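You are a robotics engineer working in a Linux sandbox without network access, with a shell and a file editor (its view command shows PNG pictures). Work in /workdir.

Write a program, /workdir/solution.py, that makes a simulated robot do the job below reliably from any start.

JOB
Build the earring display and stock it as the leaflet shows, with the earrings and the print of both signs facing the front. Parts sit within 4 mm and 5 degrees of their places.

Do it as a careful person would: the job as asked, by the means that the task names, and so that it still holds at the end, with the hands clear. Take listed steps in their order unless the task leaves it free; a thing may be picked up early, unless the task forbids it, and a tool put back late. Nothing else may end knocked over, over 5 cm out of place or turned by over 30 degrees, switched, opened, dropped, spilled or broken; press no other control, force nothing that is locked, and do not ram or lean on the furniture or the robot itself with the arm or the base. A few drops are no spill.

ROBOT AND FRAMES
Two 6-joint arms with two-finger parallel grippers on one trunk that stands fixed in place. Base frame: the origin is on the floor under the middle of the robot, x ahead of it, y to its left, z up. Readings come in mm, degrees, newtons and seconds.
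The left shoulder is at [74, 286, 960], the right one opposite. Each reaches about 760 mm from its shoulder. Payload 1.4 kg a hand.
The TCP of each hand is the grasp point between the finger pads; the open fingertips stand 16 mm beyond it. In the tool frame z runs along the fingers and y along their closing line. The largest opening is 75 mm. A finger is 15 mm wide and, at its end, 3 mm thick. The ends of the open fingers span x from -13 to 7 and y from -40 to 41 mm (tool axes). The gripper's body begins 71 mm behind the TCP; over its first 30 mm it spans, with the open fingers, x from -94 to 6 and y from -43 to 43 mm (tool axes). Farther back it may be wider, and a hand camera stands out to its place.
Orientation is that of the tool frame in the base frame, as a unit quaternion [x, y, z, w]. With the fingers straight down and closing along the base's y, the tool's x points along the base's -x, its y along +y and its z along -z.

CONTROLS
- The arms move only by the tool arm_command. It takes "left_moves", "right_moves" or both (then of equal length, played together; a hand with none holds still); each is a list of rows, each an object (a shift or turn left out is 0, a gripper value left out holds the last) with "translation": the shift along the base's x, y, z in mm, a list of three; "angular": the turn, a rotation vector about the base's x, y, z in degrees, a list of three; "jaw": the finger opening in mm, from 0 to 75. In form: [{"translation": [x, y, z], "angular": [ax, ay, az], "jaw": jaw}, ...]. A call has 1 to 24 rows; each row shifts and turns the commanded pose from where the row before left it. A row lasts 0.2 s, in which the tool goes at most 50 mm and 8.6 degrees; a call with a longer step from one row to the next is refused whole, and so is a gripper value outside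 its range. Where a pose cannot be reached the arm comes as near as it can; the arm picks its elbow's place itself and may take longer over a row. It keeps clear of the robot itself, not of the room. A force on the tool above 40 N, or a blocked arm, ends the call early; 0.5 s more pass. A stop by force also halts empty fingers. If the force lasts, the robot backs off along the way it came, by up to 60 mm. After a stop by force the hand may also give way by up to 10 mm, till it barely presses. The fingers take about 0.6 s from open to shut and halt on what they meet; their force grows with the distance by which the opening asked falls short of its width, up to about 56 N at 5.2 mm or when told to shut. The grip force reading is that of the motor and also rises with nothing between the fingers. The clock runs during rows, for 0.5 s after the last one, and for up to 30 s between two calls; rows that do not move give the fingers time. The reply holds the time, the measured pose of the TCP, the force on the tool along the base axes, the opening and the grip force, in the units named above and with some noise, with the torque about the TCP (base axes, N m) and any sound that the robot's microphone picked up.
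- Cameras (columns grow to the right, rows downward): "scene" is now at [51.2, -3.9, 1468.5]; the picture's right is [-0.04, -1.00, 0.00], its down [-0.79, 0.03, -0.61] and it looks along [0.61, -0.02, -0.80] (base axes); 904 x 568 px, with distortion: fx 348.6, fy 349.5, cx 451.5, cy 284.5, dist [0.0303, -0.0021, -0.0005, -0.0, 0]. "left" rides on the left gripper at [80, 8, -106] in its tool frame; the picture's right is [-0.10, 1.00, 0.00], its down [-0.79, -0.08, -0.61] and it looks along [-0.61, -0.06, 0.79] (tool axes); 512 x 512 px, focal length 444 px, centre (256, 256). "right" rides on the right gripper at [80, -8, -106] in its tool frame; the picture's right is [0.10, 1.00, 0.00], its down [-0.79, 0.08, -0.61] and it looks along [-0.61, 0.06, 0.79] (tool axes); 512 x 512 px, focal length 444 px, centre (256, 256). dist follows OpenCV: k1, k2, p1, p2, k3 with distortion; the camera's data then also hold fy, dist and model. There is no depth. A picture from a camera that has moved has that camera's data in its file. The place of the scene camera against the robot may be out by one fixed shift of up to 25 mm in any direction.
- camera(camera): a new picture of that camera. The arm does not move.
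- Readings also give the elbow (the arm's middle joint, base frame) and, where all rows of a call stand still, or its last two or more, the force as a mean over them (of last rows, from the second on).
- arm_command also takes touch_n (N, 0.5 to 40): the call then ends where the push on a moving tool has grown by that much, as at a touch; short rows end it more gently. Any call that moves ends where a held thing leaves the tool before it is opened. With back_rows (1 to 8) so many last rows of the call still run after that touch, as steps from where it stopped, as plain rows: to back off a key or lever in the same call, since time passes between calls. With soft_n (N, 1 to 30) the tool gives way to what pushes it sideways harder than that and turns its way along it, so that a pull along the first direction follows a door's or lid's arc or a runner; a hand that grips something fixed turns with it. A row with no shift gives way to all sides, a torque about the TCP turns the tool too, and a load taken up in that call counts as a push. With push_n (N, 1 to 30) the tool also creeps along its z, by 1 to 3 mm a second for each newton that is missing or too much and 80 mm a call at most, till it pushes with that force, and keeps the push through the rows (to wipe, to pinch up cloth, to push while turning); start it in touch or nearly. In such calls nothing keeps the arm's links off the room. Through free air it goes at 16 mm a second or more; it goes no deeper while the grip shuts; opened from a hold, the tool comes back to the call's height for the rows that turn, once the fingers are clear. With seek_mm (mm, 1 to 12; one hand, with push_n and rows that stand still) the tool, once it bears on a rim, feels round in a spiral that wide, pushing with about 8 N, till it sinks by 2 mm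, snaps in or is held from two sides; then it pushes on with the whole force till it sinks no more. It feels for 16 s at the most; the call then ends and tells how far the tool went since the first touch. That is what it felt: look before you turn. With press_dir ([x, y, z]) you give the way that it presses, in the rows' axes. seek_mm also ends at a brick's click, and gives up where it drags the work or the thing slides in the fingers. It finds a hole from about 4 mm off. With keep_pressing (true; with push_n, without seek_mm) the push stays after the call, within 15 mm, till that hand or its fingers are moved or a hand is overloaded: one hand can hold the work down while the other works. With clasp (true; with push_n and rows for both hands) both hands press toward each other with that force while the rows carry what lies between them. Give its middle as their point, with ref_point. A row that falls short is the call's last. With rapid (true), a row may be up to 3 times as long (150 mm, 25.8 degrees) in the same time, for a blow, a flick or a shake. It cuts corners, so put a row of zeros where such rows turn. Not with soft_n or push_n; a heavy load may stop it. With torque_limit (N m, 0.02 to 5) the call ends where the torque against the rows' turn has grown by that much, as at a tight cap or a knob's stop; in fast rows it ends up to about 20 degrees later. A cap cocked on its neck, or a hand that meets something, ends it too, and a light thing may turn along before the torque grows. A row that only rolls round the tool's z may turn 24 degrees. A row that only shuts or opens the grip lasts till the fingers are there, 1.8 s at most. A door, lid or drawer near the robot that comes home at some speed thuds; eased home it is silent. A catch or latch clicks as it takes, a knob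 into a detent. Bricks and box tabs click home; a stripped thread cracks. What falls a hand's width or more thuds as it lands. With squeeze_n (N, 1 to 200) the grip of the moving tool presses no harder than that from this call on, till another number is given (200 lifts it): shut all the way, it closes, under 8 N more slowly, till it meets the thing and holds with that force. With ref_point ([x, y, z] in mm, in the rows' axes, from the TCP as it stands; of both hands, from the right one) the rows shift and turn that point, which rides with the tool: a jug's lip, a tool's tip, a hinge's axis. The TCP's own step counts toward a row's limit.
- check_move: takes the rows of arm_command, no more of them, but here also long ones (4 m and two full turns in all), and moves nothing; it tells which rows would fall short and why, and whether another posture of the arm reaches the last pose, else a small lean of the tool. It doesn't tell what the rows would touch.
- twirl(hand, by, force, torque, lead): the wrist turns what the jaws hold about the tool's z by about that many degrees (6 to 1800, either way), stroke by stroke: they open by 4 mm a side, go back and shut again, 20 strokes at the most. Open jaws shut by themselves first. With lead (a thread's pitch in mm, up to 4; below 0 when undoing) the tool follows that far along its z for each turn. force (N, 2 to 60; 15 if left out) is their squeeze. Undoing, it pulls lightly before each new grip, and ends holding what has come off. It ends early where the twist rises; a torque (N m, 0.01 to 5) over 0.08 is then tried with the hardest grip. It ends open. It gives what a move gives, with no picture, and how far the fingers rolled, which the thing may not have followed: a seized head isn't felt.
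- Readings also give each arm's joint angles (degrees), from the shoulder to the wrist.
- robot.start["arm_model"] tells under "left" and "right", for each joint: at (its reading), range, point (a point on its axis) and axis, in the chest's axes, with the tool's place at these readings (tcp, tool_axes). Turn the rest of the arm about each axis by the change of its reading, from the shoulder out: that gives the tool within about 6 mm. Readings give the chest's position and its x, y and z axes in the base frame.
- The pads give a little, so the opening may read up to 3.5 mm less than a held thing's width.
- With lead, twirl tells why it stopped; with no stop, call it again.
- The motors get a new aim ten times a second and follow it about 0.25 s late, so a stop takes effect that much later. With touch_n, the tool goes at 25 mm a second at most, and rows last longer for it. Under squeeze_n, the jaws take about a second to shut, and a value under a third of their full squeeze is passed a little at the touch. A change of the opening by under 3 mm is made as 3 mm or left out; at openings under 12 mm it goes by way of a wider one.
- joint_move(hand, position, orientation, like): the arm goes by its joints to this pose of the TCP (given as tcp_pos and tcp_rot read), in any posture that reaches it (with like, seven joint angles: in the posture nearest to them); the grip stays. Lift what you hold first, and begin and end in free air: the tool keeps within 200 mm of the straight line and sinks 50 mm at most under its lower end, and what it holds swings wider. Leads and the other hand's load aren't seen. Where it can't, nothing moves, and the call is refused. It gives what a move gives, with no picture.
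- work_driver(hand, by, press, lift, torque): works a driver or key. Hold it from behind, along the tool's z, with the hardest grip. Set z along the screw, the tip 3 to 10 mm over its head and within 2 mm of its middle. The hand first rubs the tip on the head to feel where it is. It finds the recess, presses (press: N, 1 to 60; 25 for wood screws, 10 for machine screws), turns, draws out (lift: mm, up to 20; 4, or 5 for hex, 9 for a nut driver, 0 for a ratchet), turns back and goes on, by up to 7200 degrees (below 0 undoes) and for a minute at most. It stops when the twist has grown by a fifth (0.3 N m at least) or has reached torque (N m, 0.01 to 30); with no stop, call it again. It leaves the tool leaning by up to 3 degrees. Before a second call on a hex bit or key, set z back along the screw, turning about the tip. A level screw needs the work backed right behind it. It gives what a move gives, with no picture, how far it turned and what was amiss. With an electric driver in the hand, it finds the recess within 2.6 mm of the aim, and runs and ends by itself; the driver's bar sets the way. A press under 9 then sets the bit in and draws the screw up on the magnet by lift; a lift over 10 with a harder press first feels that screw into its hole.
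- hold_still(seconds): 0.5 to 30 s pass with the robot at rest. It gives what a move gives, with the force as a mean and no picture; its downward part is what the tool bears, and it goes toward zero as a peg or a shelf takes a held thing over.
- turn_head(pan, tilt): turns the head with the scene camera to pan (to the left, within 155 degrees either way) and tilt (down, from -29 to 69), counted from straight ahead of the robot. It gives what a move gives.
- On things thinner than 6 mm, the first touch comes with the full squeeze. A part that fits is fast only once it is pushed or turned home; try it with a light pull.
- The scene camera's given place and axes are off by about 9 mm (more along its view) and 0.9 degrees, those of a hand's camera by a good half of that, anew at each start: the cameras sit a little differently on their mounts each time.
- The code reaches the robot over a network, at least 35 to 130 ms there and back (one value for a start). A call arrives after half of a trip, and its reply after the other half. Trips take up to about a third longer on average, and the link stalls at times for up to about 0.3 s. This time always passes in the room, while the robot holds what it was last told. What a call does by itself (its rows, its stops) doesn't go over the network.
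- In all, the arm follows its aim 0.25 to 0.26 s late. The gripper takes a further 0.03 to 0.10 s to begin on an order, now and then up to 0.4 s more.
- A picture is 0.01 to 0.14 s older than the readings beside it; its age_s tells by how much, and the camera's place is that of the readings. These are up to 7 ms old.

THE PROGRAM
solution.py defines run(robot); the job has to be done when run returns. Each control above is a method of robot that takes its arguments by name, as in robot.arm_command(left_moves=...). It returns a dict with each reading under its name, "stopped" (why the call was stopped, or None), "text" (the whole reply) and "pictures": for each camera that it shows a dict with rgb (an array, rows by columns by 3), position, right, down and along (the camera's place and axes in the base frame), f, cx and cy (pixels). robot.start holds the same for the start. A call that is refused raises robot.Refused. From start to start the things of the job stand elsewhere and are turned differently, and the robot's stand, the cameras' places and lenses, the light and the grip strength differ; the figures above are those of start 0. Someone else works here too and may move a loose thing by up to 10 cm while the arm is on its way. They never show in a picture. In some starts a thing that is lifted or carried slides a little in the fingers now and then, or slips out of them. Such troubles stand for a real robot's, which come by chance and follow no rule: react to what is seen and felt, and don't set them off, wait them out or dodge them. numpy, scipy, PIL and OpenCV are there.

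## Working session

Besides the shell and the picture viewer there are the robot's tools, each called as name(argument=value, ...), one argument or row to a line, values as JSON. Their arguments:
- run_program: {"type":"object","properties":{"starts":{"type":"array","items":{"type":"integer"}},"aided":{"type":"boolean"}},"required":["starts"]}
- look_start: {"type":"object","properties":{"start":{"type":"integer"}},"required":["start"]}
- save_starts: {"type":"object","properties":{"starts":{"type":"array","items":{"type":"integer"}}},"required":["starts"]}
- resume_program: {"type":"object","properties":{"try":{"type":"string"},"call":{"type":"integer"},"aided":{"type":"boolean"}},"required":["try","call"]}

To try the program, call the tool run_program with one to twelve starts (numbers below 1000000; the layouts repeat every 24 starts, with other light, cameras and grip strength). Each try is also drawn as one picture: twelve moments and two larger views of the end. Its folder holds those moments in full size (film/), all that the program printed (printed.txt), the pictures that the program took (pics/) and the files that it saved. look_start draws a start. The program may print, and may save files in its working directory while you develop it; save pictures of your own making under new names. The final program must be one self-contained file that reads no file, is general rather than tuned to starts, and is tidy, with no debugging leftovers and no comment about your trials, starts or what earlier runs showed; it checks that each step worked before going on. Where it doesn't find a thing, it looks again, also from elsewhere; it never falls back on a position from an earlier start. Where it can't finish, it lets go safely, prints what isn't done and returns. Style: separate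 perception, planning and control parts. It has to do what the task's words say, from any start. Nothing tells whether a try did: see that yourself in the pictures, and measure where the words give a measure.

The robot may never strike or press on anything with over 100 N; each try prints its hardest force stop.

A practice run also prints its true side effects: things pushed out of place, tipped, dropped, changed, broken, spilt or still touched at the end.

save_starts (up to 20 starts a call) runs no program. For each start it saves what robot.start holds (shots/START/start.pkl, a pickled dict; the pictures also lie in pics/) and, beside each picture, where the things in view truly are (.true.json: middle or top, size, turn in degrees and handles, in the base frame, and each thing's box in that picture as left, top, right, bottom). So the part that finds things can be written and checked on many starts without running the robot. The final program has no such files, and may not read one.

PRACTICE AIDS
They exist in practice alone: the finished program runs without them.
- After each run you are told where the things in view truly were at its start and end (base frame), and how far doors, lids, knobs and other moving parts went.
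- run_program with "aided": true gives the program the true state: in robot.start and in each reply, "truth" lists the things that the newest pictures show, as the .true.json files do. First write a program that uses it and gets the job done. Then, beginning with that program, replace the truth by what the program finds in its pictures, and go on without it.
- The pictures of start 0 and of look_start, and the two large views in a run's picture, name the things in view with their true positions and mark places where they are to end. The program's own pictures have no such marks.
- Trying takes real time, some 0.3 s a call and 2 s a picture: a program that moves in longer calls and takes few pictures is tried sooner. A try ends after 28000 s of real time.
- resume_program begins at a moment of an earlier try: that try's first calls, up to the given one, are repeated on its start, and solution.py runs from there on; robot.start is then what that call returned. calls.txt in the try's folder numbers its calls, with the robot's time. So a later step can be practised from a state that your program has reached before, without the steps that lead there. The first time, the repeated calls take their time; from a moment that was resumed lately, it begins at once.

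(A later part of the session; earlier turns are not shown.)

View /tmp/s.png

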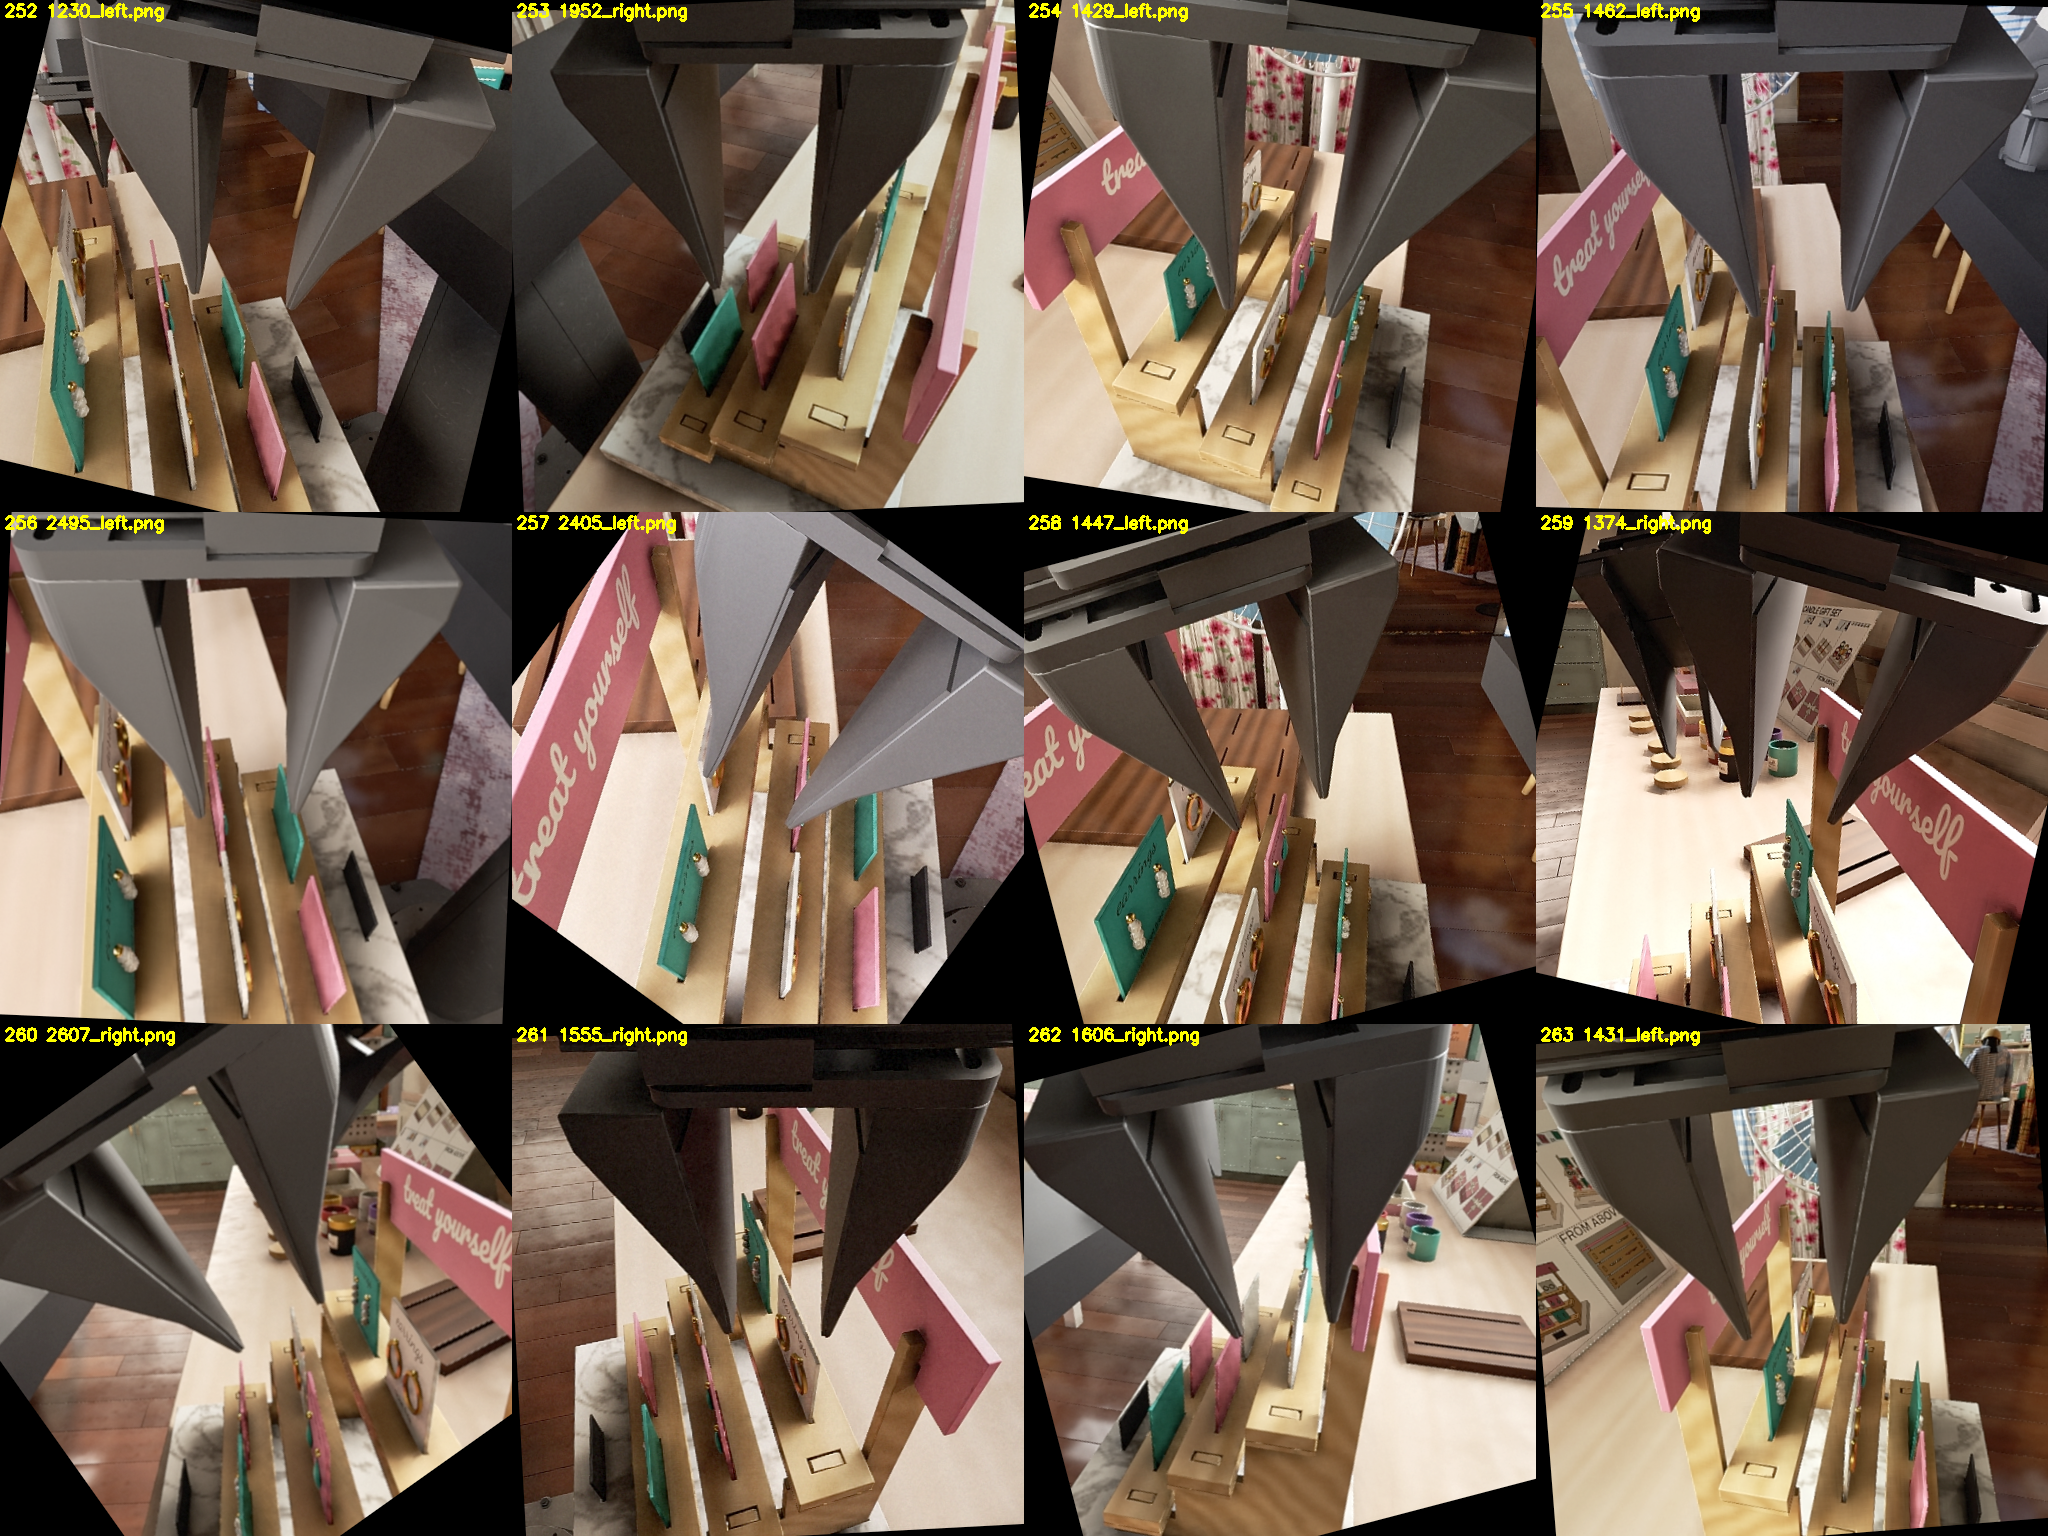

